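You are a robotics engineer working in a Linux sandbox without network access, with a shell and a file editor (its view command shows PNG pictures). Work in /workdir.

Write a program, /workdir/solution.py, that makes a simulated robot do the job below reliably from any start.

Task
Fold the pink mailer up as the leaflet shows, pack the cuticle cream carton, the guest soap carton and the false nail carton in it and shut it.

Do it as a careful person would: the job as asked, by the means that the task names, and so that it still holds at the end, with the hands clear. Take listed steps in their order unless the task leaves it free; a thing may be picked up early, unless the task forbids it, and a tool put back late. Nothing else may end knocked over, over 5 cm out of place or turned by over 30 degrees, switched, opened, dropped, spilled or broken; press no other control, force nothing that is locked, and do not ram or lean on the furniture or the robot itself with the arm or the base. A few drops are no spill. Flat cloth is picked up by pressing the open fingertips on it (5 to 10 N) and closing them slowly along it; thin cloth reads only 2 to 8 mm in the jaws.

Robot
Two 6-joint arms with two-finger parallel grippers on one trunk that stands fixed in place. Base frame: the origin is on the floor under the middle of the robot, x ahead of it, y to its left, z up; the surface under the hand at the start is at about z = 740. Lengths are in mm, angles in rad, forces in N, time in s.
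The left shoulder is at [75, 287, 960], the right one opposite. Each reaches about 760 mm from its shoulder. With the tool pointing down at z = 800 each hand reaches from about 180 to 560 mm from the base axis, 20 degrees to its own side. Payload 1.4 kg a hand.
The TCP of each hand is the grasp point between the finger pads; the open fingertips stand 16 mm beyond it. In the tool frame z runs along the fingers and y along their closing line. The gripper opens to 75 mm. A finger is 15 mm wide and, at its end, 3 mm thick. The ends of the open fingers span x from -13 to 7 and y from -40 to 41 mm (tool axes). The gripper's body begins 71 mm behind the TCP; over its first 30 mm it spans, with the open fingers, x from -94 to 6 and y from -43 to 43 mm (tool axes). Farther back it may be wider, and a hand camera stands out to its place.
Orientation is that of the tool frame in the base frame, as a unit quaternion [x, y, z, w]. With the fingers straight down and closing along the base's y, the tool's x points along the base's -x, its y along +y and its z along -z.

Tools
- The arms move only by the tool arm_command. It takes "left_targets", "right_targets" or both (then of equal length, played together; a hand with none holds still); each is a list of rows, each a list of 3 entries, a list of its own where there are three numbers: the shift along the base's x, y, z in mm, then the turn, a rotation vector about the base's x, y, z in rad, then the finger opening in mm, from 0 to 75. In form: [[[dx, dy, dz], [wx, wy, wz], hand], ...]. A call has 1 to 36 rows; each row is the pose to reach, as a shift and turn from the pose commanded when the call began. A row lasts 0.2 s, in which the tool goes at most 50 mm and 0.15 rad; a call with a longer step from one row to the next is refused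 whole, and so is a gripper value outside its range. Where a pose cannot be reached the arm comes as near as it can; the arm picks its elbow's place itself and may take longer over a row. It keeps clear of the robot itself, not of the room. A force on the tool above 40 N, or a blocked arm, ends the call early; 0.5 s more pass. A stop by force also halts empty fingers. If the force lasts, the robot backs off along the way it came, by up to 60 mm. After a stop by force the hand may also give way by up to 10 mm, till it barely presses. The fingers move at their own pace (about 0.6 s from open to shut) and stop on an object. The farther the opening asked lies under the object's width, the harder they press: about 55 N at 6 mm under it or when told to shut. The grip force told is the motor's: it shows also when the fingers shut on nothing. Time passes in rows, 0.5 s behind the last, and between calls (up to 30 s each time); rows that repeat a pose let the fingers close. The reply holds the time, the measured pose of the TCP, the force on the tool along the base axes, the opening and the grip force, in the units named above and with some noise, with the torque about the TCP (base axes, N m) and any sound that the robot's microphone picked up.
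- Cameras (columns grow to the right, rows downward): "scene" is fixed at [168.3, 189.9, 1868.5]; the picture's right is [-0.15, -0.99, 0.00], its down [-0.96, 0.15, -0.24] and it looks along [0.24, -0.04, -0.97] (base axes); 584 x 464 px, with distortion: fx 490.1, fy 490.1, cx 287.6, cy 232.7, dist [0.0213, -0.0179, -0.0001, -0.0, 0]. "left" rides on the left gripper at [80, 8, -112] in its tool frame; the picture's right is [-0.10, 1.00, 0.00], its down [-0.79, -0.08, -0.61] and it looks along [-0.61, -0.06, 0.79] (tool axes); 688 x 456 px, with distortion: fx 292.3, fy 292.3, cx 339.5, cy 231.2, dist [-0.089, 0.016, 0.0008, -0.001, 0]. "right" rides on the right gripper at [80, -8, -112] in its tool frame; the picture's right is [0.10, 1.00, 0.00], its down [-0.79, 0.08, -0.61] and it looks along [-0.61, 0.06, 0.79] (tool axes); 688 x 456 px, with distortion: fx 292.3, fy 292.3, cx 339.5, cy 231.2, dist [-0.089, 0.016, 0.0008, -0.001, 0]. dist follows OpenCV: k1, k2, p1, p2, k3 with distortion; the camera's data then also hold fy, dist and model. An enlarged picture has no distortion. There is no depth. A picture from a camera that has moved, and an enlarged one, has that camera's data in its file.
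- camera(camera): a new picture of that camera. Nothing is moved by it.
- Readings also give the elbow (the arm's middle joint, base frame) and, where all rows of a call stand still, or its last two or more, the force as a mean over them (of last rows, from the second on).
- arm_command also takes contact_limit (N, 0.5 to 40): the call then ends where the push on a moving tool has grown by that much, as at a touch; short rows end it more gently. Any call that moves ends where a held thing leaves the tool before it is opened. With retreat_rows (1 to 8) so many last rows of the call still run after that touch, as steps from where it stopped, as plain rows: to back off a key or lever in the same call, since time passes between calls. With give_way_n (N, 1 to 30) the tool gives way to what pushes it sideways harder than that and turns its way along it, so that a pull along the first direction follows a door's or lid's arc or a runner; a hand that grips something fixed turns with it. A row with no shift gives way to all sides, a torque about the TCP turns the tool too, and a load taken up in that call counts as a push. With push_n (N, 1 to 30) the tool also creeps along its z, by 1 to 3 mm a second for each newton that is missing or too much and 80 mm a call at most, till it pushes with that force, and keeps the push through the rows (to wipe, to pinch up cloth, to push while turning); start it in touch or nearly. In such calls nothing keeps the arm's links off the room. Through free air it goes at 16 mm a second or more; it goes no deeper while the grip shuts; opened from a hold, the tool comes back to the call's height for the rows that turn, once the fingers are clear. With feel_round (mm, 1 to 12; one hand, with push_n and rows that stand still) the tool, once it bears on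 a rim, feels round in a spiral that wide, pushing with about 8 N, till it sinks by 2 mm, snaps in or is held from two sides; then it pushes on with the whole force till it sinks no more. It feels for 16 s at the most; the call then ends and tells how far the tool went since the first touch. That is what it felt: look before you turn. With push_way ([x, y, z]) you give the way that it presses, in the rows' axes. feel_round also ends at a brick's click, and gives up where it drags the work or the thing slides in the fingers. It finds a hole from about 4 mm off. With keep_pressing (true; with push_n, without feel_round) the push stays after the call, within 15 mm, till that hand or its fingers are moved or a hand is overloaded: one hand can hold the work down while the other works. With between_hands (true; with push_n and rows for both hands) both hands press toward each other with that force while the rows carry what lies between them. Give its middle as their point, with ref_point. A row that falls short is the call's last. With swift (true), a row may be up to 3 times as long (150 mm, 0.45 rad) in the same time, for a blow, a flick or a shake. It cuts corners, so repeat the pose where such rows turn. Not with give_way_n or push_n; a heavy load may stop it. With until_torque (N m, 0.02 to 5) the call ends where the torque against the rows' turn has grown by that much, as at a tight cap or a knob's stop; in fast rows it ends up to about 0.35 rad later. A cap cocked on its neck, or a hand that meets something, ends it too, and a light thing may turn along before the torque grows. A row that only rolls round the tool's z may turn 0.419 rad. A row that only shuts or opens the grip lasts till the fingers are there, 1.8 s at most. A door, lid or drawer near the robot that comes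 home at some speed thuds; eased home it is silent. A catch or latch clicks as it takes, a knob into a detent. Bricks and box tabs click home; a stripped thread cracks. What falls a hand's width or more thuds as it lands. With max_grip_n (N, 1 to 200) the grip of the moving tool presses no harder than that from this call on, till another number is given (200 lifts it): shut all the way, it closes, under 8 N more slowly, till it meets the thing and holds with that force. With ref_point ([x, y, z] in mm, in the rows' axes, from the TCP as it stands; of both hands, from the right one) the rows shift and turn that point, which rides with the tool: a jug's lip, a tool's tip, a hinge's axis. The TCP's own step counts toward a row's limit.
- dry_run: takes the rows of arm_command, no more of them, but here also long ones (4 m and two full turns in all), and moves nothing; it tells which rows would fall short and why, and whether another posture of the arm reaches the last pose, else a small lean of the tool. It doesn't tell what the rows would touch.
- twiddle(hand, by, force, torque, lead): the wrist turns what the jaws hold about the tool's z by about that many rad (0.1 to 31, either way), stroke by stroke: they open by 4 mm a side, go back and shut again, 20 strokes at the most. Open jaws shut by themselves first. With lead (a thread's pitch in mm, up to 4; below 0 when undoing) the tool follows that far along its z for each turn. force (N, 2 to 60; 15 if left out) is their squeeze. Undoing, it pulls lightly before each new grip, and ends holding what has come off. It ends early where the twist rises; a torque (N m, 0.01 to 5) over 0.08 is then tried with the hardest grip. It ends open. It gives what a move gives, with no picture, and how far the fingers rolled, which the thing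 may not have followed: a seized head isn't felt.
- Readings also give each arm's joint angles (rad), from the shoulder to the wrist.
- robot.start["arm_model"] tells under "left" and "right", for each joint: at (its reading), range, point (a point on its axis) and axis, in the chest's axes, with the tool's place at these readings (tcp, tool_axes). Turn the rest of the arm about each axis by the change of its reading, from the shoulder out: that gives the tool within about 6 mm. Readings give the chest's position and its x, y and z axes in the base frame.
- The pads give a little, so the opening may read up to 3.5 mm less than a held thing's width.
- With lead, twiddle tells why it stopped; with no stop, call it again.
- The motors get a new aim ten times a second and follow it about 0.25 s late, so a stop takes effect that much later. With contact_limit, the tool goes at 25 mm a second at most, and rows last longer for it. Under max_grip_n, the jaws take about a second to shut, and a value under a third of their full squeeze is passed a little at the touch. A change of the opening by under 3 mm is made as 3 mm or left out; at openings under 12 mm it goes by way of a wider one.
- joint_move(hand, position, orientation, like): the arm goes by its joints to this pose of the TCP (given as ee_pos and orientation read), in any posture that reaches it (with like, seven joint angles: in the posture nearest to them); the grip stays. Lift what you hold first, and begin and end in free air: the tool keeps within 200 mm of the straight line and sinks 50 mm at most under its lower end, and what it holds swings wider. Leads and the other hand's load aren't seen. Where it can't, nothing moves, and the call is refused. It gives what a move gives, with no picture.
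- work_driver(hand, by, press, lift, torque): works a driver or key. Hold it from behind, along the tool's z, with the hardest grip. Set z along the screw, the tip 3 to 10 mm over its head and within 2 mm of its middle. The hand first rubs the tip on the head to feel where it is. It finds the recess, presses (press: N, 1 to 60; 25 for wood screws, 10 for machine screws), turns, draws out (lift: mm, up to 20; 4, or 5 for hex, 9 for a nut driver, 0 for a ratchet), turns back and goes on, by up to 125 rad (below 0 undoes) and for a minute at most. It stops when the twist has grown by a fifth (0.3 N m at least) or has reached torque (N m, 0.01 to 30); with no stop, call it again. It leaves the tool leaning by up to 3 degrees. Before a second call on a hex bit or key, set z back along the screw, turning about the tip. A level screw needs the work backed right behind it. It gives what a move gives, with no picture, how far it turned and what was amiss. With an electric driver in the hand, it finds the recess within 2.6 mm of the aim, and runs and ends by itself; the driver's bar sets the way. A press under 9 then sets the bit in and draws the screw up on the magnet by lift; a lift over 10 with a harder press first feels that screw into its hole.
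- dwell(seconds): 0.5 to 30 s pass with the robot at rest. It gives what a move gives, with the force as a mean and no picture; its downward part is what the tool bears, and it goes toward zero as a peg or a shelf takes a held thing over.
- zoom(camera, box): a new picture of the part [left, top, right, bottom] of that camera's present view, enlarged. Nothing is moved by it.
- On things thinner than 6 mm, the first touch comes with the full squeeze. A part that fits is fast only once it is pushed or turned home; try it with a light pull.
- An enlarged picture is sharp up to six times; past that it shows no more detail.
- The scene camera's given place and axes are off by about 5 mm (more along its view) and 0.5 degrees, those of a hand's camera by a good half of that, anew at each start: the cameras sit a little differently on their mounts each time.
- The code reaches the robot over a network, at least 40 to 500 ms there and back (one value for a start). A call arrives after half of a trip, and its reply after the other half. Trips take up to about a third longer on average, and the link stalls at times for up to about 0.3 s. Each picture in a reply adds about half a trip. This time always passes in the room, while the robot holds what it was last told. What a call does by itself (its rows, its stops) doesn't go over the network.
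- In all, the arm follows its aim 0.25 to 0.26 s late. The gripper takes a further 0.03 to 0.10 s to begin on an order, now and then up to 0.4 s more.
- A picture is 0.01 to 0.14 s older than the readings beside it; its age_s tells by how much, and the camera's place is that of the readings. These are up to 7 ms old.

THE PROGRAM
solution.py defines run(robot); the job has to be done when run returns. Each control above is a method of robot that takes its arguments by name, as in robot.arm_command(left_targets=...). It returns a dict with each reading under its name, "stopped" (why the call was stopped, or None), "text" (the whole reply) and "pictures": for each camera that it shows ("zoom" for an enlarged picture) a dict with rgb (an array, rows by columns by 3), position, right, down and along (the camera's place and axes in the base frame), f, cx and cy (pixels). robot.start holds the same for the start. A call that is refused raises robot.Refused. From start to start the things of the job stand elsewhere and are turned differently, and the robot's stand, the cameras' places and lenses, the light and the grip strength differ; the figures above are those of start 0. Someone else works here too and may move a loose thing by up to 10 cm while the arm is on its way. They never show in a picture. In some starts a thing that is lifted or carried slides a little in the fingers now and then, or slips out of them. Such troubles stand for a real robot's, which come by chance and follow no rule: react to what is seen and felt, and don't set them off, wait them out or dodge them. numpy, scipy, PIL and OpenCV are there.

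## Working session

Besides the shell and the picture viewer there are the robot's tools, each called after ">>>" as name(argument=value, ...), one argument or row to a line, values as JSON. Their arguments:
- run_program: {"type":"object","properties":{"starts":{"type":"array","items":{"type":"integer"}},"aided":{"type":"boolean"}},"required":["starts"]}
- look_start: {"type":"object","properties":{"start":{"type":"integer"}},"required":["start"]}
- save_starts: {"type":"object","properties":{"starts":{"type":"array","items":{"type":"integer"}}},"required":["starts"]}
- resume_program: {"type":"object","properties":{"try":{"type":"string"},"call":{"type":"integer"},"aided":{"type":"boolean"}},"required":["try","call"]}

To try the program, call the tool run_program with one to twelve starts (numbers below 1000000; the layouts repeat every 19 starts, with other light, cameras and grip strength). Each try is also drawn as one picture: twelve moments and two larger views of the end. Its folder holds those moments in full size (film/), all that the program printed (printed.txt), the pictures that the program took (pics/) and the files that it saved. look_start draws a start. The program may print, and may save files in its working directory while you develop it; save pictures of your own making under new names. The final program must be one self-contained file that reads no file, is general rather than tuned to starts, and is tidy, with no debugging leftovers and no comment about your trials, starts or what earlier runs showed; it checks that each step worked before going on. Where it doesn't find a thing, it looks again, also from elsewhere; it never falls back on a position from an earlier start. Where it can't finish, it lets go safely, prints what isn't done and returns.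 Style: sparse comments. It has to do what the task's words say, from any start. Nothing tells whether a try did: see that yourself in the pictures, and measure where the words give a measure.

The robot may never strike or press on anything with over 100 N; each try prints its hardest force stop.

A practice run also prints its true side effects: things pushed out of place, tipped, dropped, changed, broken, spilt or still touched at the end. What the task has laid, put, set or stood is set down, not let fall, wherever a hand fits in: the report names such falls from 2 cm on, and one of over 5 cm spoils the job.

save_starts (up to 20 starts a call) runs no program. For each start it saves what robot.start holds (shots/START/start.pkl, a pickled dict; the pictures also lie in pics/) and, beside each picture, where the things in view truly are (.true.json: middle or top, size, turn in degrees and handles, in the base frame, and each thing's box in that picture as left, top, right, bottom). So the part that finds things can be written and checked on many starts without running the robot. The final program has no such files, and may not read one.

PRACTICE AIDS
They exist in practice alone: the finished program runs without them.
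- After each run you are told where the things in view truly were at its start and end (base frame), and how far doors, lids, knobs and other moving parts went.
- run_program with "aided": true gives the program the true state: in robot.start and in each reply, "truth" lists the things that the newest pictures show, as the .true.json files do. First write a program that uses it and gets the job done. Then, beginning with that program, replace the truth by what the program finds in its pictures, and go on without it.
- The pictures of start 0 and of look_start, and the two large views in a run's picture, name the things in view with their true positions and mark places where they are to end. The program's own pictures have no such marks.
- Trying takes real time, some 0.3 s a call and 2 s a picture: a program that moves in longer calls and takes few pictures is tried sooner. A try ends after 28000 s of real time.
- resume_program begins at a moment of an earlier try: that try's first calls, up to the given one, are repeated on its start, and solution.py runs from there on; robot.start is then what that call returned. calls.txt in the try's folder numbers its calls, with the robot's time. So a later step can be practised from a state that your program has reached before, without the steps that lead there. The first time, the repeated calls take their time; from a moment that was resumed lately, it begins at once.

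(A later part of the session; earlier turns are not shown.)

```bash
cd /workdir; cat dev/c4_room.py dev/c5_carton.py dev/c6_bench.py
```

```text
def spheres(arm, q, grip, load=False):
    """Centres and radii of balls that stand for a hand, its camera and its forearm."""
    balls = [(x, s * (grip / 2 + 1.5 + 0.2 * d), 18 - d, 1.5 + 0.2 * d)
             for d in range(0, 63, 9) for s in (1, -1)
             for x in np.linspace(5 - 0.2 * d, 6 + 0.2 * d - np.interp(d, (0, 17, 35, 53, 62), (10, 27, 42, 69, 98)),
                                  2 + d // 20)]
    balls += [(x, y, z, 8) for x in np.linspace(-87, -1, 6) for y in np.linspace(-45, 45, 6) for z in (-78, -94)]
    balls += [(-44, 0, z, 35) for z in (-110, -140, -170)]
    balls += [(81, 0, -118, 34), (40, 0, -137, 18), (10, 0, -137, 18)]
    if load:
        balls += [(x, 0, 10 + x * 0.45, 22) for x in (-28, 0, 28)]
    balls = np.array(balls)
    p, R = arm.true(q)
    joints = arm.chain.fk(q)[2]
    links = np.r_[np.linspace(joints[2], joints[3], 6), joints[4:5]]
    return np.r_[p + balls[:, :3] @ R.T, links], np.r_[balls[:, 3], [38] * 5, 45, 42]


class Room:
    """Finds ways for a hand past the mailer, the table with the cartons, the trunk and the other arm."""

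    MARGIN = vec(16, 25, 10, 18)

    def __init__(self, hand, load=False):
        self.bench, self.arm, self.load = hand.bench, hand.arm, load
        self.frames = self.bench.frames()
        other = hand.other.arm
        self.other = spheres(other, other.q, other.opening)
        self.cartons = [carton.p[:2] for carton in self.bench.cartons if carton.p is not None]

    def gaps(self, q, grip):
        points, radii = spheres(self.arm, q, grip, self.load)
        R, t = self.frames
        flat = (points - t[:, None]) @ R
        mailer = np.hypot(np.maximum(BLANK.beside(flat), 0), flat[..., 2]).min(0)
        ground = TABLE + np.interp(cdist(points[:, :2], self.cartons).min(1), (50, 110), (23, 0)) if self.cartons else TABLE
        trunk = np.max([points[:, 0] - 168, points[:, 2] - 865, abs(points[:, 1]) - 260], axis=0)
        other = (cdist(points, self.other[0]) - self.other[1]).min(1)
        return (np.array([mailer, points[:, 2] - ground, trunk, other]) - radii).min(1)

    def stations(self, pose):
        away = heading(bearing(pose.tip - self.bench.point(X * 30)))
        side = Y * np.sign(self.arm.chain.foot[1])
        front = -heading(self.bench.place[2])
        for shift in (UP * 45, pose.R[:, 2] * -60, UP * 100, UP * 170, away * 50 + UP * 20, away * 100 + UP * 60,
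                      away * 170 + UP * 90, side * 90 + UP * 70, side * 180 + UP * 90, side * 260 + UP * 120,
                      front * 50 + UP * 80, front * 60 + side * 110 + UP * 110):
            yield self.arm.leaned(pose.but(shift, force=(0, 0, 0)))

    def way(self, goal):
        """The shortest clear chain of even joint moves to the goal."""
        arm = self.arm
        if not arm.reaches(goal, slack=0.01):
            raise Failed(f'the {arm.name} hand cannot reach {goal.tip.round()}')
        ends = [arm.goal, goal]
        home = Pose(arm.chain.foot * (1, 1.3, 0) + (280, 0, TABLE + 170), aimed())
        poses = ends + [pose.but(grip=goal.grip, finger=goal.finger, squeeze=goal.squeeze)
                        for pose in (*self.stations(arm.goal), *self.stations(goal), home) if arm.reaches(pose)]
        joints = np.array([arm.joints(pose) for pose in poses])
        length = norm((joints[:, None] - joints) * (2, 2, 2, 1, 1, 0.5)) + 0.1
        at_ends = [(pose.tcp, self.gaps(q, pose.grip) - 2) for pose, q in zip(ends, joints)]

        def clear(i, j, margin):
            for share in np.random.default_rng(0).permutation(np.linspace(0, 1, int(length[i, j] * 14) + 3)):
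                q = joints[i] + share * (joints[j] - joints[i])
                tcp = arm.true(q)[0]
                need = np.min([margin] + [gaps + 0.15 * norm(tcp - p) for p, gaps in at_ends], axis=0)
                if (self.gaps(q, poses[i].grip + share * (poses[j].grip - poses[i].grip)) < need).any():
                    return False
            return True

        for margin in (self.MARGIN, self.MARGIN / 3):
            queue, done = [(0, 0, [0])], set()
            while queue:
                _, cost, way = heapq.heappop(queue)
                last = way[-1]
                if last in done or last and not clear(way[-2], last, margin):
                    continue
                if last == 1:
                    return [poses[i] for i in way[1:]]
                done.add(last)
                for i in set(range(len(poses))) - done:
                    heapq.heappush(queue, (cost + length[last, i] + length[i, 1], cost + length[last, i], way + [i]))
        raise Failed(f'the {arm.name} hand finds no clear way')


class Carton:
    """A carton and its place in the base frame; its x runs along its length."""

    FOOT = TABLE + 3.5

    def __init__(self, name, colour, size):
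        self.name, self.colour, self.size = name, colour, vec(*size)
        self.p, self.R = None, np.eye(3)

    def corners(self, p=None, R=None):
        p, R = (self.p, self.R) if p is None else (p, R)
        return p + (np.array(list(product((-0.5, 0.5), repeat=3))) * self.size) @ R.T

    def blobs(self, view):
        mask = cv2.morphologyEx(np.uint8(view.colours[self.colour]), cv2.MORPH_OPEN, np.ones((2, 2)))
        mask = cv2.morphologyEx(mask, cv2.MORPH_CLOSE, np.ones((5, 5)))
        hulls = map(cv2.convexHull, cv2.findContours(mask, cv2.RETR_EXTERNAL, cv2.CHAIN_APPROX_SIMPLE)[0])
        return [hull for hull in hulls if cv2.contourArea(hull) > 40]

    def shape(self, view, p, R):
        hull = cv2.convexHull(np.int32(view.project(self.corners(p, R)) * 8))
        return cv2.fillConvexPoly(np.zeros(view.light.shape, np.uint8), hull, 1, shift=3)

    def match(self, view, blobs, posed, steps, starts=((0, 0, 0),)):
        """The best of the poses posed(a, b, c), and how alike that and the blobs are."""
        colour = np.zeros(view.light.shape, np.uint8)
        cv2.fillPoly(colour, blobs, 1)
        clear = np.uint8(1) - (colour | view.robot | view.colours['pink'])

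        def score(x):
            shape = self.shape(view, *posed(*x))
            return cv2.countNonZero(shape & colour) - cv2.countNonZero(shape & clear)

        best, x = max((score(x), x) for x in starts)
        for scale in (1, 0.5, 0.25, 0.12):
            for _ in range(12):
                tried = max((score(y), tuple(y)) for y in x + scale * np.r_[np.diag(steps), -np.diag(steps)])
                if tried[0] <= best + 2:
                    break
                best, x = tried
        return best / max(colour.sum(), 0.5 * self.shape(view, *posed(*x)).sum(), 1), *posed(*x)

    def locate(self, view, foot=FOOT):
        """Finds the carton lying anywhere in the picture."""
        found = []
        for blob in self.blobs(view):
            p = view.lift(vec(*cv2.minAreaRect(blob)[0]), foot + self.size[2] / 2)
            area = cv2.contourArea(blob) * (norm(p - view.p) / view.f[0]) ** 2
            if 120 < p[0] < 680 and abs(p[1]) < 460 and 350 < area < 7000:
                share, p, R = self.match(view, [blob], lambda x, y, a: (p + (x, y, 0), rz(a)), (5, 5, 8),
                                         [(0, 0, a) for a in range(0, 180, 15)])
                if share > 0.55:
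                    found.append((share - (0 if self.p is None else norm(p - self.p) / 1000), p, R))
        if found:
            _, self.p, self.R = max(found, key=lambda f: f[0])
        return bool(found)

    def follow(self, view, held=False):
        """Finds the carton near where it is thought to be: lying, or between the fingers."""
        def posed(a, b, angle):
            if held:
                return self.p + self.R @ (a, 0, b), self.R @ turn(Y, angle)
            return self.p + (a, b, 0), rz(angle) @ self.R

        shape = self.shape(view, self.p, self.R)
        blobs = [blob for blob in self.blobs(view) if (cv2.fillConvexPoly(0 * shape, blob, 1) & shape).any()]
        share, p, R = self.match(view, blobs, posed, (3, 3, 3))
        if share > 0.6:
            self.p, self.R = p, R
        return share > 0.6


class Hand:
    """One hand, moved in the mailer's axes."""

    def __init__(self, bench, arm, home, lookouts):
        self.bench, self.arms, self.arm, self.home, self.lookouts = bench, bench.arms, arm, home, lookouts
        self.name, self.pinching = arm.name, False

    @property
    def other(self):
        return self.bench.right if self is self.bench.left else self.bench.left

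    @property
    def holding(self):
        return self.pinching or self.arm.goal.force.any()

    @property
    def goal(self):
        return self.bench.unplaced(self.arm.goal)

    def now(self, like=None):
        return self.bench.unplaced(self.arm.now(like and self.bench.placed(like)))

    def placed(self, pose):
        return self.arm.leaned(self.bench.placed(pose))

    def reaches(self, *poses):
        return self.arm.reaches(*map(self.placed, poses))

    def move(self, *poses, speed=35.0, **options):
        self.arms.move({self.arm: list(map(self.placed, poses))}, speed, **options)

    def track(self, poses, speed, every=2, limit=14):
        """Follows the poses, making up on the way for what the soft joints lose sideways."""
        extra = np.zeros(3)
        for i in range(0, len(poses), every):
            part = poses[i:i + every]
            self.move(*(pose.but(extra) for pose in part), speed=speed)
            extra += 0.7 * (part[-1].tip - self.now().tip) * (1, 1, 0)
            extra *= limit / max(limit, norm(extra))

    def settle(self):
        """Brings a hand that touches nothing onto its goal."""
        arm = self.arm
        for _ in range(3):
            if not 1 < norm(arm.now().tip - arm.goal.tip) < 15:
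                break
            arm.told = arm.chain.fk(arm.chain.ik(*arm.told) - 0.7 * (arm.joints(arm.goal) - arm.q))[:2]
            self.arms.move({arm: [arm.goal]})

    def go(self, pose, load=False):
        self.arms.swing({self.arm: Room(self, load).way(self.placed(pose))})

    def approach(self, pose):
        """Goes to a pose short of the mailer and looks that the mailer is still there."""
        self.free()
        if not self.other.holding:
            self.other.park()
        for _ in range(3):
            self.go(pose)
            self.bench.look(self)
            if norm(self.now().tip - pose.tip) < 15:
                self.move(pose, pose)
                return self.settle()
        raise Failed('the mailer does not stay in its place')

    def land(self, pose, newtons):
        """Sets the fingertips down where the pose says and presses."""
        self.move(pose.but(UP * 8), pose.but(UP * 8))
        self.settle()
        free = max(self.arm.felt[2], 0)
        self.move(pose.but(UP * 2), pose, speed=3)
        for _ in range(10):
            if self.arm.felt[2] > free + 6:
                tip = self.now(pose.but(force=-UP * self.arm.felt[2])).tip
                return self.move(pose.but(tip=tip, force=-UP * newtons))
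            self.move(self.goal.but(-UP * 1.5))
        raise Failed(f'the {self.name} hand finds nothing to press on')

    def insist(self, way, **options):
        """Pushes on along a way until the fingertip has got as far as its goal."""
        target = self.goal.tip
        for _ in range(3):
            short = (target - self.now().tip) @ way
            if short > 1:
                self.move(self.goal.but(way * min(short, 8)), **options)

    def hold(self, pose, newtons):
        """Holds the mailer down with the fingertips."""
        pose = pose.resting()
        if not self.holding or norm(self.goal.tip - pose.tip) > 25:
            self.approach(pose.but(UP * 45))
            self.land(pose, newtons)

    def pinch(self, pose, newtons, openings):
        """Takes a wall between the fingers from above."""
        self.approach(pose.but(UP * 50))
        self.move(pose, speed=10)
        self.settle()
        self.pinching = True
        self.move(*[pose.but(grip=0)] * 6, max_grip_n=newtons)
        if not openings[0] <= self.arm.opening <= openings[1]:
            raise Failed(f'the {self.name} hand has missed the wall')

    def leave(self, *shifts, speed=20, **changes):
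        """Eases off whatever the fingers touch and draws back by the shifts."""
        at = self.now()
        self.move(at, *(at.but(shift, **changes) for shift in shifts), speed=speed)
        self.arm.let_rest()
        self.arm.goal = self.arm.now()

    def free(self):
        if self.pinching:
            self.move(self.now().but(grip=0), *[self.now().but(grip=34)] * 3)
            self.pinching = False
            self.leave(UP * 15, UP * 46 - X * 6)
        elif self.holding:
            self.leave(UP * 45)

    def back_out(self):
        """Returns to free air the way it came."""
        trail = [pose.but(force=(0, 0, 0), squeeze=0) for pose in self.arm.trail[::-1]]
        if trail and not self.pinching:
            self.arms.move({self.arm: trail[:-1:2] + trail[-1:]}, 20)
            self.arm.let_rest()
            self.arm.trail = []

    def park(self):
        self.free()
        if norm(self.arm.goal.tip - self.home.tip) > 40:
            self.go(self.bench.unplaced(self.home))


class Bench(World):
    """The two hands at the table, with the mailer and the cartons."""

    def __init__(self, robot):
        super().__init__(robot)
        self.left = Hand(self, self.arms.left, Pose((230, 600, 930), aimed(60), 75),
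                         [Pose((-55, 90, 125), aimed(-10, 15)), Pose((-10, 190, 110), aimed(-45, 10)),
                          Pose((-50, -10, 170), aimed(10, 10))])
        self.right = Hand(self, self.arms.right, Pose((290, -420, 930), aimed(-25), 75),
                          [Pose((-45, -100, 120), aimed(40, 20)), Pose((10, -160, 100), aimed(85, 20)),
                           Pose((-70, -40, 150), aimed(30, 30))])
        self.cartons = [Carton('cuticle cream carton', 'green', (90, 26, 18)),
                        Carton('guest soap carton', 'orange', (56, 36, 17)),
                        Carton('false nail carton', 'purple', (75, 34, 16))]
        self.tray = np.zeros((0, 3))

    def placed(self, pose):
        Z = rz(self.place[2])
        return pose.but(tip=self.point(pose.tip), R=Z @ pose.R, force=Z @ pose.force)

    def unplaced(self, pose):
        Z = rz(-self.place[2])
        return pose.but(tip=self.local(pose.tip), R=Z @ pose.R, force=Z @ pose.force)

    def from_above(self):
        return self.view('scene', self.point(vec(40, 0, 40)), 260)

    def look(self, *hands):
        """Brings the estimate up to date; where the mailer is not as thought, looks for it afresh."""
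        views = [self.view(hand.name) for hand in hands] + [self.from_above()]
        if not self.observe(views):
            self.doubt(15, **{name: 12 for name in BLANK.index if self.spread(name)})
            if not self.observe(views) and not (self.find() and self.observe(views)):
                raise Failed('the mailer cannot be made out')
        for hand in hands:
            hand.arm.goal = hand.arm.now()
        return views

    def survey(self, hand, *names):
        """Looks from one place after another until these hinges are known."""
        seen = False
        for pose in hand.lookouts:
            if seen and all(self.spread(name) < 4 for name in names):
                break
            placed = hand.placed(pose)
            if hand.arm.reaches(placed) and Room(hand).gaps(hand.arm.joints(placed), 0).min() > 10:
                try:
                    hand.go(pose)
                    seen = self.look(hand)
                except Failed:
                    hand.back_out()
        if not seen:
            raise Failed('the mailer cannot be made out')

    def calibrate(self, hand, stations):
        """Learns an arm's errors from pictures of the flat mailer."""
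        hand.other.park()
        for shift, angles in stations:
            pose = self.unplaced(Pose(self.point(0 * X) + shift, aimed(*angles)))
            if hand.reaches(pose):
                hand.go(pose)
                hand.move(pose)
                self.observe([self.view(hand.name)], search=False)
                hand.arm.goal = hand.arm.now()
        hand.park()
        if not self.observe([self.from_above()], search=False):
            raise Failed('the mailer was moved while it was measured')

    def seek(self, carton):
        """Finds a carton that is not where it was last seen."""
        near = vec(400, -150, TABLE) if carton.p is None else carton.p
        self.right.park()
        if carton.locate(self.view('scene', near, 330)):
            return
        for x, y in ((400, -130), (430, -300), (330, 0), (330, 150)):
            self.right.go(self.unplaced(Pose((x, y, TABLE + 230), aimed(bearing((x - 60, y + 300))), 75)))
            if carton.locate(self.view('right')):
                return
        raise Failed(f'the {carton.name} cannot be found')

    def find_cartons(self):
        """The cartons lie in a row across the middle of their tray, which tells where that is."""
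        for carton in self.cartons:
            self.seek(carton)
        middle = np.median([carton.p for carton in self.cartons], axis=0)
        R = min(self.cartons, key=lambda carton: norm(carton.p - middle)).R
        self.tray = middle + np.array(list(product((-80, 0, 80), (-100, 0, 100), (0,)))) @ R.T

    def clear_of_tray(self, x, y, yaw, gap):
        """The site, shifted to the left until the tray is this far to its right."""
        points = (self.tray - (x, y, 0)) @ rz(yaw)
        need = points[:, 1] + gap - np.maximum(abs(points[:, 0]) - 60, 0)
        return vec(x, y + np.clip(need.max() / heading(yaw)[0], 0, 70), yaw)

    def off(self, site, mm, degrees):
        return norm(site[:2] - self.place[:2]) > mm or abs(wrap(site[2] - self.place[2])) > degrees

    def outward(self, hand, p):
        """A hand that faces away from its shoulder."""
        return aimed(bearing(self.point(p) - hand.arm.chain.foot) - self.place[2])

    def drag(self, shift):
        """Slides the mailer over the table under a fingertip."""
        hand, spot = self.left, vec(-14, 0, BOARD)
        on = Pose(spot, aimed(90) if self['back'] > 45 else self.outward(hand, spot))
        hand.approach(on.but(UP * 80 if self['front'] > 45 else UP * 40))
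        hand.land(on, 7)
        shift = rz(-self.place[2]) @ np.r_[shift, 0]
        pull, push = hand.goal.but(force=unit(shift) * 4 - UP * 7), dict(push_n=7, push_way=[0, 0, -1])
        hand.move(pull, pull.but(shift), speed=12, **push)
        hand.insist(unit(shift), **push)
        moved = hand.now().tip - pull.tip
        hand.leave(UP * 80)
        self.place[:2] = self.point(moved)[:2]
        self.doubt(8)

    def swivel(self, degrees, middle):
        """Turns the mailer by pushing an edge that lies flat, so that its middle stays near a place."""
        hand, s = self.left, np.sign(degrees)
        centre, options = X * 50, []
        for panel, edge, way in (('innerL', vec(s * 46, 200, 0), -s * X), ('innerR', vec(-s * 46, -200, 0), s * X),
                                 ('flap', vec(240, -s * 72, 0), s * Y)):
            lever = edge - centre - way * ((edge - centre) @ way)
            pivot = centre - lever * (125 / norm(lever)) ** 2
            for share in (1, 0.6, 0.3):
                path = [Pose(pivot + rz(a) @ (edge - 6 * way - pivot), self.outward(hand, edge),
                             force=2.5 * (rz(a) @ way - UP)) for a in np.linspace(0, share * degrees, 8)]
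                drift = norm(self.point(pivot + rz(share * degrees) @ (centre - pivot))[:2] - middle)
                if (self.on(panel, *edge)[2] < 4 and hand.reaches(*path)
                        and all(self.point(pose.tip)[0] > 280 for pose in path)):
                    lean = max(norm(log(hand.placed(pose).R @ self.placed(pose).R.T)) for pose in path)
                    options.append((drift + 200 * (lean - share), share * degrees, pivot, way, path))
        if not options:
            raise Failed('no edge of the mailer can be pushed')
        _, degrees, pivot, way, path = min(options, key=lambda option: option[0])
        on = path[0].but(-10 * way, force=(0, 0, 0))
        hand.approach(on.but(UP * 40))
        hand.land(on, 3)
        hand.move(*(pose.but(UP * hand.goal.tip[2]) for pose in path), speed=8)
        hand.leave(UP * 70 - rz(degrees) @ way * 10)
        self.place[:] = *self.point(pivot - rz(degrees) @ pivot)[:2], self.place[2] + degrees
        self.doubt(12)

    def lay(self, site, mm=22, degrees=6):
        """Brings the mailer to a site by pushing and dragging it."""
        for _ in range(14):
            if not self.off(site, mm, degrees):
                return
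            mm, degrees = 7, 3
            self.right.park()
            angle = wrap(site[2] - self.place[2])
            middle = site[:2] + heading(site[2])[:2] * 50 + (vec(10, 50) if abs(angle) > 25 else 0)
            away = middle - self.point(X * 50)[:2]
            if abs(angle) > degrees and norm(away) < 70:
                self.swivel(np.clip(angle, -40, 40), middle)
            else:
                self.drag(away if abs(angle) > degrees else site[:2] - self.place[:2])
            self.survey(self.left)
        raise Failed('the mailer cannot be brought within reach')

    def carry(self, site):
        """Has the left hand hold the mailer at a site by its finished wall."""
        hand = self.left
        for _ in range(4):
            if not hand.pinching:
                hand.pinch(Pose((-27, 85, 34), aimed(0, 18), 34), 25, (6, 13))
            at, far = hand.now().but(grip=0), self.off(site, 12, 4)
            if far:
                self.right.park()
                hand.move(at, at.but(UP * 12), speed=12)
                self.place[:] = site
                hand.move(at.but(UP * 12), at.but(UP * 12), speed=12)
                hand.settle()
                hand.move(at.but(UP * 2), speed=3)
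                self.doubt(5)
            if far or not hand.goal.force.any():
                hand.move(at.but(force=-UP * 20), speed=3)
            if not far:
                return
            if hand.arm.opening < 6:
                hand.free()
                self.doubt(25)
            self.look()
        raise Failed('the mailer cannot be carried to its place')
```

```bash
cd /workdir; cat dev/c7_strokes.py
```

```text
def rest(bent):
    """The angle that a crease springs back to."""
    return max(0, 0.55 * (bent - 10))


class Arc:
    """The circle that a panel's edge follows about a level hinge, against a moment in N mm."""

    def __init__(self, hinge, out, radius, moment=0.0):
        self.pivot, self.out, self.radius, self.moment = vec(*hinge, BOARD / 2), out, radius, moment

    def way(self, angle):
        return self.out * np.cos(np.radians(angle)) + UP * np.sin(np.radians(angle))

    def at(self, angle, short=0.0, behind=BOARD / 2):
        return self.pivot + (self.radius - short) * self.way(angle) - behind * self.way(angle + 90)

    def aimed(self, finger, lean, ahead=0.0):
        """A hand that closes in the arc's plane, that finger outermost, its tips swung inward by lean."""
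        return turn(np.cross(UP, self.out), lean) @ aimed(bearing(self.out) - 90 * finger, ahead)


def peel(hand, arc, finger, lifts, inset, squeeze, ahead=0.0):
    """Pins a flat panel down at its hinge with one finger and levers its edge up with the other."""
    def pose(angle, grip, squeeze=0):
        return Pose(foot, arc.aimed(finger, 3 - angle, ahead), grip, -finger, -UP * 15, squeeze).resting()

    foot = arc.pivot - arc.out * inset + UP * BOARD / 2
    on = pose(0, 75).but(force=(0, 0, 0))
    hand.approach(on.but(UP * 40))
    hand.land(on, 15)
    foot = foot + hand.goal.tip - on.tip
    push, span = dict(push_n=20, push_way=[0, 0, -1]), arc.radius + inset
    for lift in lifts:
        hand.move(*[pose(0, span, 20)] * 7, max_grip_n=squeeze, **push)
        hand.move(pose(lift, span, 20), speed=6, **push)
        hand.move(pose(lift / 2, span, 20), pose(lift / 3, 75), pose(lift / 3, 75), pose(0, 75), speed=8, **push)
    hand.leave(UP * 40)


def sweep(hand, arc, finger, start, top, end, leans, grips, depth, gap=6):
    """Sets a pad against a raised edge, swings that over to `top` and lets it back as far as `end`."""
    def pose(angle, share):
        lean = np.interp(angle, *leans)
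        push = arc.way(angle + 90) - arc.way(angle) * np.interp(angle, (30, 70), (0.8, 0))
        return Pose(arc.at(angle) - depth * arc.way(max(90 - lean, angle)), arc.aimed(finger, lean),
                    np.interp(angle, *grips), finger, push * share * arc.moment / arc.radius)

    first = pose(start, 0).but(arc.out * gap)
    hand.approach(first.but(UP * 50))
    hand.move(first, first)
    hand.settle()
    hand.move(*[pose(start, 0.5)] * 3, speed=6)
    hand.move(*(pose(a, ramp(a, start - 20, start + 20)) for a in np.linspace(start, top, 30)), speed=12)
    if end < top:
        hand.move(*(pose(a, ramp(a, end, top)) for a in np.linspace(top, end, 12)), speed=20)
        hand.leave(arc.out * 6 + UP * (depth + 15))


def overbend(hand, pose, pushes):
    """Forces a wall over, step by step, until its ears give; then eases it back upright."""
    for angle, newtons in pushes:
        try:
            hand.move(pose(angle, newtons), speed=4)
        except Blocked:
            break
    hand.move(*(pose(a, 4.5 * ramp(a, 85, 160)) for a in np.linspace(angle, 79, 14)), speed=12)


def flat_way(angle):
    return heading(angle)[:2]


def on_side(outer, top, inner, r):
    """Width and height of a point on the inner wall's outside, r from its hinge."""
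    angle = outer + top + inner
    return (vec(88.3, BOARD / 2) + 63.1 * flat_way(outer) + 6.6 * flat_way(outer + top) + r * flat_way(angle)
            - BOARD / 2 * flat_way(angle + 90))


def side_pose(s, at, lean, grip, finger, force=(0, 0)):
    """A hand that closes across a side wall, its tips swung inward by lean; finger 1 is the outer one."""
    x, ahead = (-18, 22 + 0.6 * max(0, lean - 28)) if s > 0 else (-12, 28)
    return Pose((x, s * at[0], at[1]), turn(-s * X, lean) @ aimed(0, ahead), grip, finger * s,
                (0, s * force[0], force[1]))


def lift_side(hand, s, start):
    """Lifts a side flap by its peeled edge and curls it inward, so that its creases take a set."""
    def pose(outer, top, inner, push, inward=0.0):
        angle = outer + top + inner
        lean = np.interp(angle, (10, 80, 150), (32, 22, 30))
        at = on_side(outer, top, inner, 60.4) - np.interp(angle, (20, 90), (7, 13)) * flat_way(max(90 - lean, angle))
        return side_pose(s, at, lean, np.interp(angle, (30, 70, 120), (50, 28, 16)), 1,
                         push * flat_way(angle + 90) - inward * flat_way(outer + 4))

    hook = pose(0, 0, start, 0, 2.5)
    on = hook.but(s * Y * 10 - UP * hook.tip[2], force=(0, 0, 0)).resting()
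    hand.approach(on.but(UP * 40))
    hand.land(on, 4)
    level = UP * (hand.goal.tip[2] - on.tip[2])
    hand.move(on.but(level + UP), on.but(level + UP))
    hand.settle()
    hand.move(*[hook.but(UP * (hand.goal.tip[2] - hook.tip[2]))] * 3, speed=5)
    hand.move(*(pose(a, a / 12, start + a / 12, min(1.3, a / 12), 2.5 * ramp(a, 45, 15)).but(level)
                for a in np.linspace(2, 88, 16)), speed=9)
    hand.move(*(pose(90, top, 20 + top / 6, 2.7) for top in np.linspace(10, 60, 7)), speed=7)
    hand.move(*(pose(*state) for state in np.linspace((90, 60, 30, 2.7), (38, 22, 12, 0), 10)), speed=12)
    hand.leave(s * Y * 25 + UP * 20)


def roll_side(hand, s, outer, top, inner):
    """Stands the outer wall up and rolls the inner one down, the other finger propping the outer wall."""
    def pose(outer, top, inner, lean, force, r=28, grip=None):
        at = on_side(outer, top, inner, r)
        return side_pose(s, at, lean, grip or (91.2 - at[0]) / np.cos(np.radians(lean)), -1, force)

    first = pose(outer, top, inner, 55, (0, 0), grip=45)
    hand.approach(first.but(s * Y * 30 + UP * 30))
    hand.move(*[first.but(s * Y * 12)] * 2)
    hand.settle()
    rise = [pose(a, top + 8 * k, inner + 5 * k, 55, k * 2.4 * flat_way(a + 105), grip=45)
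            for a, k in zip(np.linspace(outer, 88, 8), np.minimum(np.arange(8) / 3, 1))]
    for part in (rise,
                 [pose(90, 45, 23, 43, (-2.5, -3.5)), pose(90, 58, 27, 30, (-2.5, -4))],
                 [pose(90, 72, 28, 22, (-2.5, -4)), pose(90, 88, 30, 12, (-2.5, -4))],
                 [pose(90, 92, 45, 5, (-3, -3.5), 30), pose(90, 92, 60, 0, (-4, -3), 34)],
                 [pose(90, 92, 70, 0, (-5, -2), 34), pose(90, 92, 80, 0, (-6, -2), 34)]):
        hand.move(*part, speed=6, max_grip_n=30)


def seat_side(hand, s):
    """Pinches the rolled wall low down, draws its tab into the slot and presses its top flat."""
    astride = side_pose(s, (80, 30), 0, 29, 0)
    hand.move(astride, astride, *[astride.but(-UP * 13)] * 2, speed=4)
    hand.settle()
    low = astride.but(s * Y * 5 - UP * 13, grip=0)
    hand.move(*[low] * 7, max_grip_n=36)
    for squeeze, sink in ((15, 4), (8, 8)):
        hand.move(hand.goal, hand.goal, *[low.but(-UP * sink, force=(0, s * 3, -1.7 * squeeze))] * 3,
                  speed=2, max_grip_n=squeeze)
    hand.move(hand.now().but(grip=0), *[hand.now().but(grip=30)] * 4)
    on = side_pose(s, (72, 66), 38, 0, 0).but(X * 10)
    hand.move(hand.goal.but(UP * 74), on.but(UP * 18), on.but(UP * 18))
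    hand.move(on.but(UP * 7), on.but(UP * 7))
    hand.settle()
    hand.move(on, on.but(force=-UP * 10), speed=4)
    hand.move(on.but(-UP * 2, force=-UP * 19))
    hand.move(on.but(UP * 16), on.but(UP * 18, R=astride.R))
```

```bash
cd /workdir; sed -n 1,290p dev/c8_job.py
```

```text
class Job(Bench):
    """Each step names its next action from what was last seen, or None once it is done."""

    def __init__(self, robot):
        super().__init__(robot)
        self.steps = [('measuring the mailer', 'next_measure'),
                      ('standing up the back wall', 'next_back'),
                      ('standing up the front wall', 'next_front'),
                      ('folding the left side', 'next_side', 1),
                      ('folding the right side', 'next_side', -1),
                      *((f'packing the {carton.name}', 'next_pack', i) for i, carton in enumerate(self.cartons)),
                      ('folding the wings and shutting the lid', 'next_shut')]
        self.tries, self.attempt = {}, 0
        self.measured, self.locked = False, set()

    def work(self):
        self.arms.swing({hand.arm: [hand.home] for hand in (self.left, self.right)})
        while self.steps:
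            self.advance()

    def advance(self):
        _, choice, *arguments = self.steps[0]
        action = getattr(self, choice)(*arguments)
        if not action:
            return self.steps.pop(0)
        self.attempt = self.tries[action] = self.tries.get(action, -1) + 1
        if self.attempt > 3:
            raise Failed(f'{action[0].__name__.replace("_", " ")} failed four times')
        try:
            action[0](*action[1:])
        except Failed as trouble:
            print(f'Trying again: {trouble}.')
            self.recover()

    def clear(self):
        """Lets go of everything and takes both hands away."""
        for hand in sorted((self.left, self.right), key=lambda hand: hand.holding):
            for step in (hand.free if hand.holding else hand.back_out, hand.park):
                try:
                    step()
                except Failed:
                    hand.pinching = False

    def recover(self):
        self.clear()
        if self.measured:
            loose = [name for name in BLANK.index if self.spread(name)]
            self.doubt(12, **dict.fromkeys(loose, 15))
            for hand in (self.left, self.right):
                try:
                    self.survey(hand)
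                    hand.park()
                except Failed:
                    self.clear()

    def next_measure(self):
        return None if self.measured else (self.measure,)

    def measure(self):
        self.forget()
        if not self.find():
            raise Failed('the flat mailer cannot be found')
        self.find_cartons()
        self.calibrate(self.left, [((30, 0, 200), (0, 0, 0)), ((30, 30, 110), (-50, 10, 0)),
                                   ((20, 0, 100), (40, 10, 0)), ((30, -60, 80), (-20, 10, 30))])
        self.lay(self.flat_site(), 7, 3)
        self.calibrate(self.left, [((60, 0, 90), (0, 25, -25)), ((30, -60, 80), (-20, 10, 30)),
                                   ((-30, 0, 70), (-80, 0, 20)), ((0, 60, 70), (70, 0, -20)),
                                   ((80, 0, 70), (-10, 20, 0)), ((10, 70, 80), (-15, 25, -48))])
        self.calibrate(self.right, [((20, -150, 150), (60, 15, 0)), ((20, -90, 100), (30, 20, 25)),
                                    ((0, -80, 100), (100, 28, -20)), ((20, -20, 90), (70, 42, 0)),
                                    ((0, -120, 70), (0, 5, 30)), ((20, -60, 80), (135, 15, -38)),
                                    ((10, -90, 80), (15, 28, 50))])
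        self.freeze()
        self.measured = True

    def flat_site(self):
        return self.clear_of_tray(345, 260, -15, 238)

    def hold_flap(self):
        self.lay(self.flat_site())
        self.right.hold(Pose((0, -187, BOARD), aimed(90, 35), 75), 24)

    def next_back(self):
        if self['back'] < 20:
            return (self.peel_front if self['front'] < 8 else self.tip_floor),
        if self['back'] < 83:
            return (self.swing_back if self['back'] < 58 else self.force_back),

    def peel_front(self):
        self.lay(self.flat_site())
        peel(self.left, Arc((-51.5, -45), -X, 62.1), 1, (20, 36), 6, 10)
        self.expect(6, front=13)
        self.doubt(3)
        self.survey(self.left, 'front')

    def tip_floor(self):
        """Creases the back wall by lifting the floor against it, for the lid's far edge is out of reach."""
        self.lay(self.flat_site())
        self.right.hold(Pose((97, -55, BOARD), aimed(100, 42)), 24)
        arc = Arc((51.5, -45), -X, 162, 380)
        start = 1 + np.degrees(np.arcsin((self.on('front', -113.6, 0)[2] - BOARD / 2) / arc.radius))
        sweep(self.left, arc, 1, start, 88, 22, ((0, 60), (3, 10)), ((20, 50), (75, 14)), 11)
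        self.left.move(self.left.goal.but(Y * 60 + UP * 50))
        self.left.park()
        self.right.leave(UP * 70)
        arc = Arc((51.5, -60), -X, 55)
        self.right.move(*(Pose(arc.at(a, 0, 0), aimed(90, 40)) for a in (70, 45, 30, 15, 8)), speed=12)
        self.right.leave(UP * 40)
        self.expect(10, back=34)
        self.doubt(8, front=5, lid=3)
        self.survey(self.left, 'back')

    def swing_back(self):
        self.hold_flap()
        sweep(self.left, Arc((51.5, 100), X, 149, 280), -1, self['back'] + 0.6 * self['lid'], 142, 65,
              ((30, 90), (0, 5)), ((40, 80), (75, 30)), 20, 13)
        self.expect(10, back=72)
        self.doubt(3, lid=6, wingL=5, bearL=8, bearR=8)
        self.survey(self.left, 'back', 'lid')

    def force_back(self):
        """The fingertip bends the back wall over while the gripper's body bears the lid along."""
        def pose(angle, newtons):
            tip = arc.at(min(angle, 122), 0, 4)
            if angle > 122:
                tip[0] = max(51.5 + (tip[2] + up) / np.tan(np.radians(angle)) + half
                             for up, half in ((0, 4), (89, 54), (160, 48)))
            return Pose(tip, aimed(90, -10), force=arc.way(angle + 90) * newtons)

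        self.hold_flap()
        hand, arc, start = self.left, Arc((51.5, 15), X, 52), min(self['back'], 76)
        hand.approach(pose(start - 4, 0).but(Y * 170))
        hand.move(pose(start - 4, 0))
        hand.move(*(pose(a, 3 * ramp(a, start, 122)) for a in np.linspace(start, 122, 10)), speed=12)
        overbend(hand, pose, ((140, 8), (150, 14), (157, 18), (162, 20), (166, 20), (169, 20)))
        hand.leave(vec(10, 0, 50), vec(10, 180, 50), speed=35)
        self.expect(7, back=88, bearL=-41, bearR=-41)
        self.doubt(4, lid=4, wingL=3, wingR=3)
        self.survey(hand, 'back', 'lid')

    def next_front(self):
        if self['front'] < 83:
            return (self.peel_front if self['front'] < 7 else self.force_front),

    def force_front(self):
        def pose(angle, newtons):
            return Pose(arc.at(angle, 11), arc.aimed(1, np.interp(angle, (80, 140), (10, 20))), 28, 1,
                        arc.way(angle + 90) * newtons)

        self.hold_flap()
        hand, arc = self.left, Arc((-51.5, -55), -X, 62.1, 300)
        sweep(hand, arc, 1, self['front'], 142, 142, ((20, 90, 170), (3, 12, 20)), ((30, 70), (75, 28)), 11)
        overbend(hand, pose, ((150, 8), (156, 12), (161, 14), (165, 14), (168, 14)))
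        hand.leave(UP * 50 - X * 8)
        self.expect(7, front=88, fearL=-41, fearR=-41)
        self.doubt(4)
        self.survey(hand, 'front')

    def steady(self, s, site=(355, 235, 15), lean=0):
        """Has one hand hold the mailer for work on a side; gives the other hand."""
        if s < 0:
            self.carry(self.clear_of_tray(*site, 238))
            return self.right
        self.lay(self.flat_site(), 30, 8)
        self.right.hold(Pose((-15, -54, BOARD), aimed(90, 39)), 34)
        self.right.move(self.right.goal.but(R=aimed(90, 39, lean)), speed=3)
        return self.left

    def next_side(self, s):
        outer, top, inner = (self[name + SIDE[s]] for name in ('outer', 'top', 'inner'))
        if s in self.locked:
            return None
        if outer > 15:
            return (self.lock_side if top + inner > 25 else self.raise_side), s
        for wall in ('back', 'front')[::s]:
            if self[wall[0] + 'ear' + SIDE[s]] < 79:
                return self.tuck_ear, s, wall
        if s > 0 and self['front'] < 87:
            return self.right_front,
        if s > 0 and self['back'] < 86:
            return self.right_back,
        return (self.peel_side if inner + top < 5 else self.raise_side), s

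    def tuck_ear(self, s, wall):
        """Pushes an ear in from behind, nearly flat against its wall, so that it springs back square."""
        ear, end = wall[0] + 'ear' + SIDE[s], 1 if wall == 'back' else -1

        def aim(angle):
            if wall == 'back':
                return rz(s * 30 * ramp(angle, 60, 150)) @ turn(-s * X, 56) @ aimed(0, 23)
            if s > 0:
                return aimed(90, -30, 13 * ramp(angle, 120, 165))
            return aimed(*vec(-30, 22, 48) + ramp(angle, 40, 150) * vec(13, -22, 12))

        def pose(angle, share):
            def at(z):
                return self.on(ear, end * 71, s * (85 + np.interp(angle, (0, 40, 120, 160), (37, 33, 33, 36))), z,
                               **{wall: lean - 4 * ramp(angle, 100, 160), ear: angle})
            tip = at(-6.5)
            if angle < 0:
                tip[1] = s * max(s * tip[1], 108)
            return Pose(tip, aim(angle), force=(at(1) - at(0)) * 2.6 * share)

        hand = self.steady(s, (355, 235, 15) if wall == 'back' else (398, 225, 28), 11.5 * end)
        lean, start, out = min(self[wall], 90) - 2, min(self[ear] - 19, 10), s * Y * 40
        first = pose(start, 0).but(X * end * 16)
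        hand.approach(first.but(out * 1.2 + UP * 30))
        hand.move(first.but(out * 0.8), first.but(out * 0.4), first, first, speed=15)
        hand.settle()
        hand.track([pose(a, ramp(a, start + 14, start + 28)) for a in (*np.linspace(start, 164, 22), 164, 164)], 8)
        hand.move(*(pose(a, ramp(a, 90, 170)) for a in np.linspace(164, 70, 8)), pose(70, 0).but(out * 1.5), speed=10)
        self.expect(12, **{ear: 88})
        self.doubt(2, **{wall: 4})
        self.survey(hand, ear, wall)

    def right_front(self):
        hand = self.steady(1)
        first = Pose((-85, 50, 52), aimed(90, -15))
        hand.approach(first.but(UP * 40))
        hand.move(first, first)
        hand.settle()
        hand.track([first.but(X * (d + 1.5 * self.attempt), force=X) for d in (20, 26, 29, 29)], 6, 1, 10)
        hand.move(first, first.but(Y * 40 + UP * 30), speed=12)
        self.expect(4, front=91)
        self.survey(hand, 'front')

    def right_back(self):
        hand = self.steady(1)
        first = Pose((98, 108, 105), aimed(0, 15, -40))
        hand.approach(first.but(Y * 70 + UP * 40))
        hand.move(first, first)
        hand.settle()
        hand.track([first.but(-X * (d + 2.5 * self.attempt)) for d in (14, 22, 28, 28)], 6, 1, 10)
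        hand.move(first.but(-X * 15), first.but(vec(-15, 70, 40)), speed=8)
        self.expect(4, back=89)
        self.doubt(lid=3, wingL=3)
        self.survey(hand, 'back', 'lid')

    def peel_side(self, s):
        hand = self.steady(s)
        peel(hand, Arc((-20 if s > 0 else -12, s * 153), s * Y, 65.4), s, (22, 31), 4, 7, 22 if s > 0 else 28)
        self.expect(5, **{'inner' + SIDE[s]: 9})
        self.doubt(2)
        self.survey(hand, 'inner' + SIDE[s])

    def raise_side(self, s):
        hand, side = self.steady(s), SIDE[s]
        lift_side(hand, s, np.clip(self['inner' + side] + self['top' + side], 6, 14))
        self.expect(8, **{'outer' + side: 42, 'top' + side: 28})
        self.expect(2, **{'inner' + side: 14})
        self.doubt(2)
        self.survey(hand, 'outer' + side, 'top' + side)

    def lock_side(self, s):
        hand, names = self.steady(s), [name + SIDE[s] for name in ('outer', 'top', 'inner')]
        clicks = self.arms.clicks
        if self[names[0]] < 80:
            roll_side(hand, s, *(self[name] for name in names))
        else:
            hand.approach(side_pose(s, (80, 85), 0, 29, 0))
        seat_side(hand, s)
        self.seen[[3 + BLANK.index[name] for name in names]] = 52, 55, 60
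        self.expect(2, **dict(zip(names, (90, 94, 86))))
        self.doubt(2, front=2, back=2)
        self.survey(hand, *names[:2])
        if self.arms.clicks > clicks and self[names[0]] > 84:
            self.locked.add(s)
            self.fix(**dict(zip(names, (90, 94.5, 85.5))), **{end + 'ear' + SIDE[s]: 89.5 for end in 'fb'})

    def box_site(self):
        return self.clear_of_tray(345, 145, -10, 115)

    def packed(self, carton):
        low, high = np.percentile(self.local(carton.corners()), (0, 100), axis=0)
        return (low[:2] > (-40, -76)).all() and (high < (56, 76, 58)).all()

    def next_pack(self, i):
        return None if self.packed(self.cartons[i]) else (self.pack, i)

    def grasp(self, carton):
        """A pose with the open fingers astride a lying carton."""
        tip = carton.p - UP * (carton.size[2] / 2 - 4.5)
        poses = [self.unplaced(Pose(tip, aimed(bearing(carton.R[:, 0]) + flip, ahead), carton.size[1:].max() + 16))
                 for ahead in (25, 15, 5) for flip in (0, 180)]
        for pose in poses:
            placed = self.right.placed(pose)
            if self.right.reaches(pose, pose.but(UP * 45)) and Room(self.right).gaps(
                    self.right.arm.joints(placed), pose.grip)[[0, 2]].min() > -3:
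                return self.unplaced(placed).resting()
```

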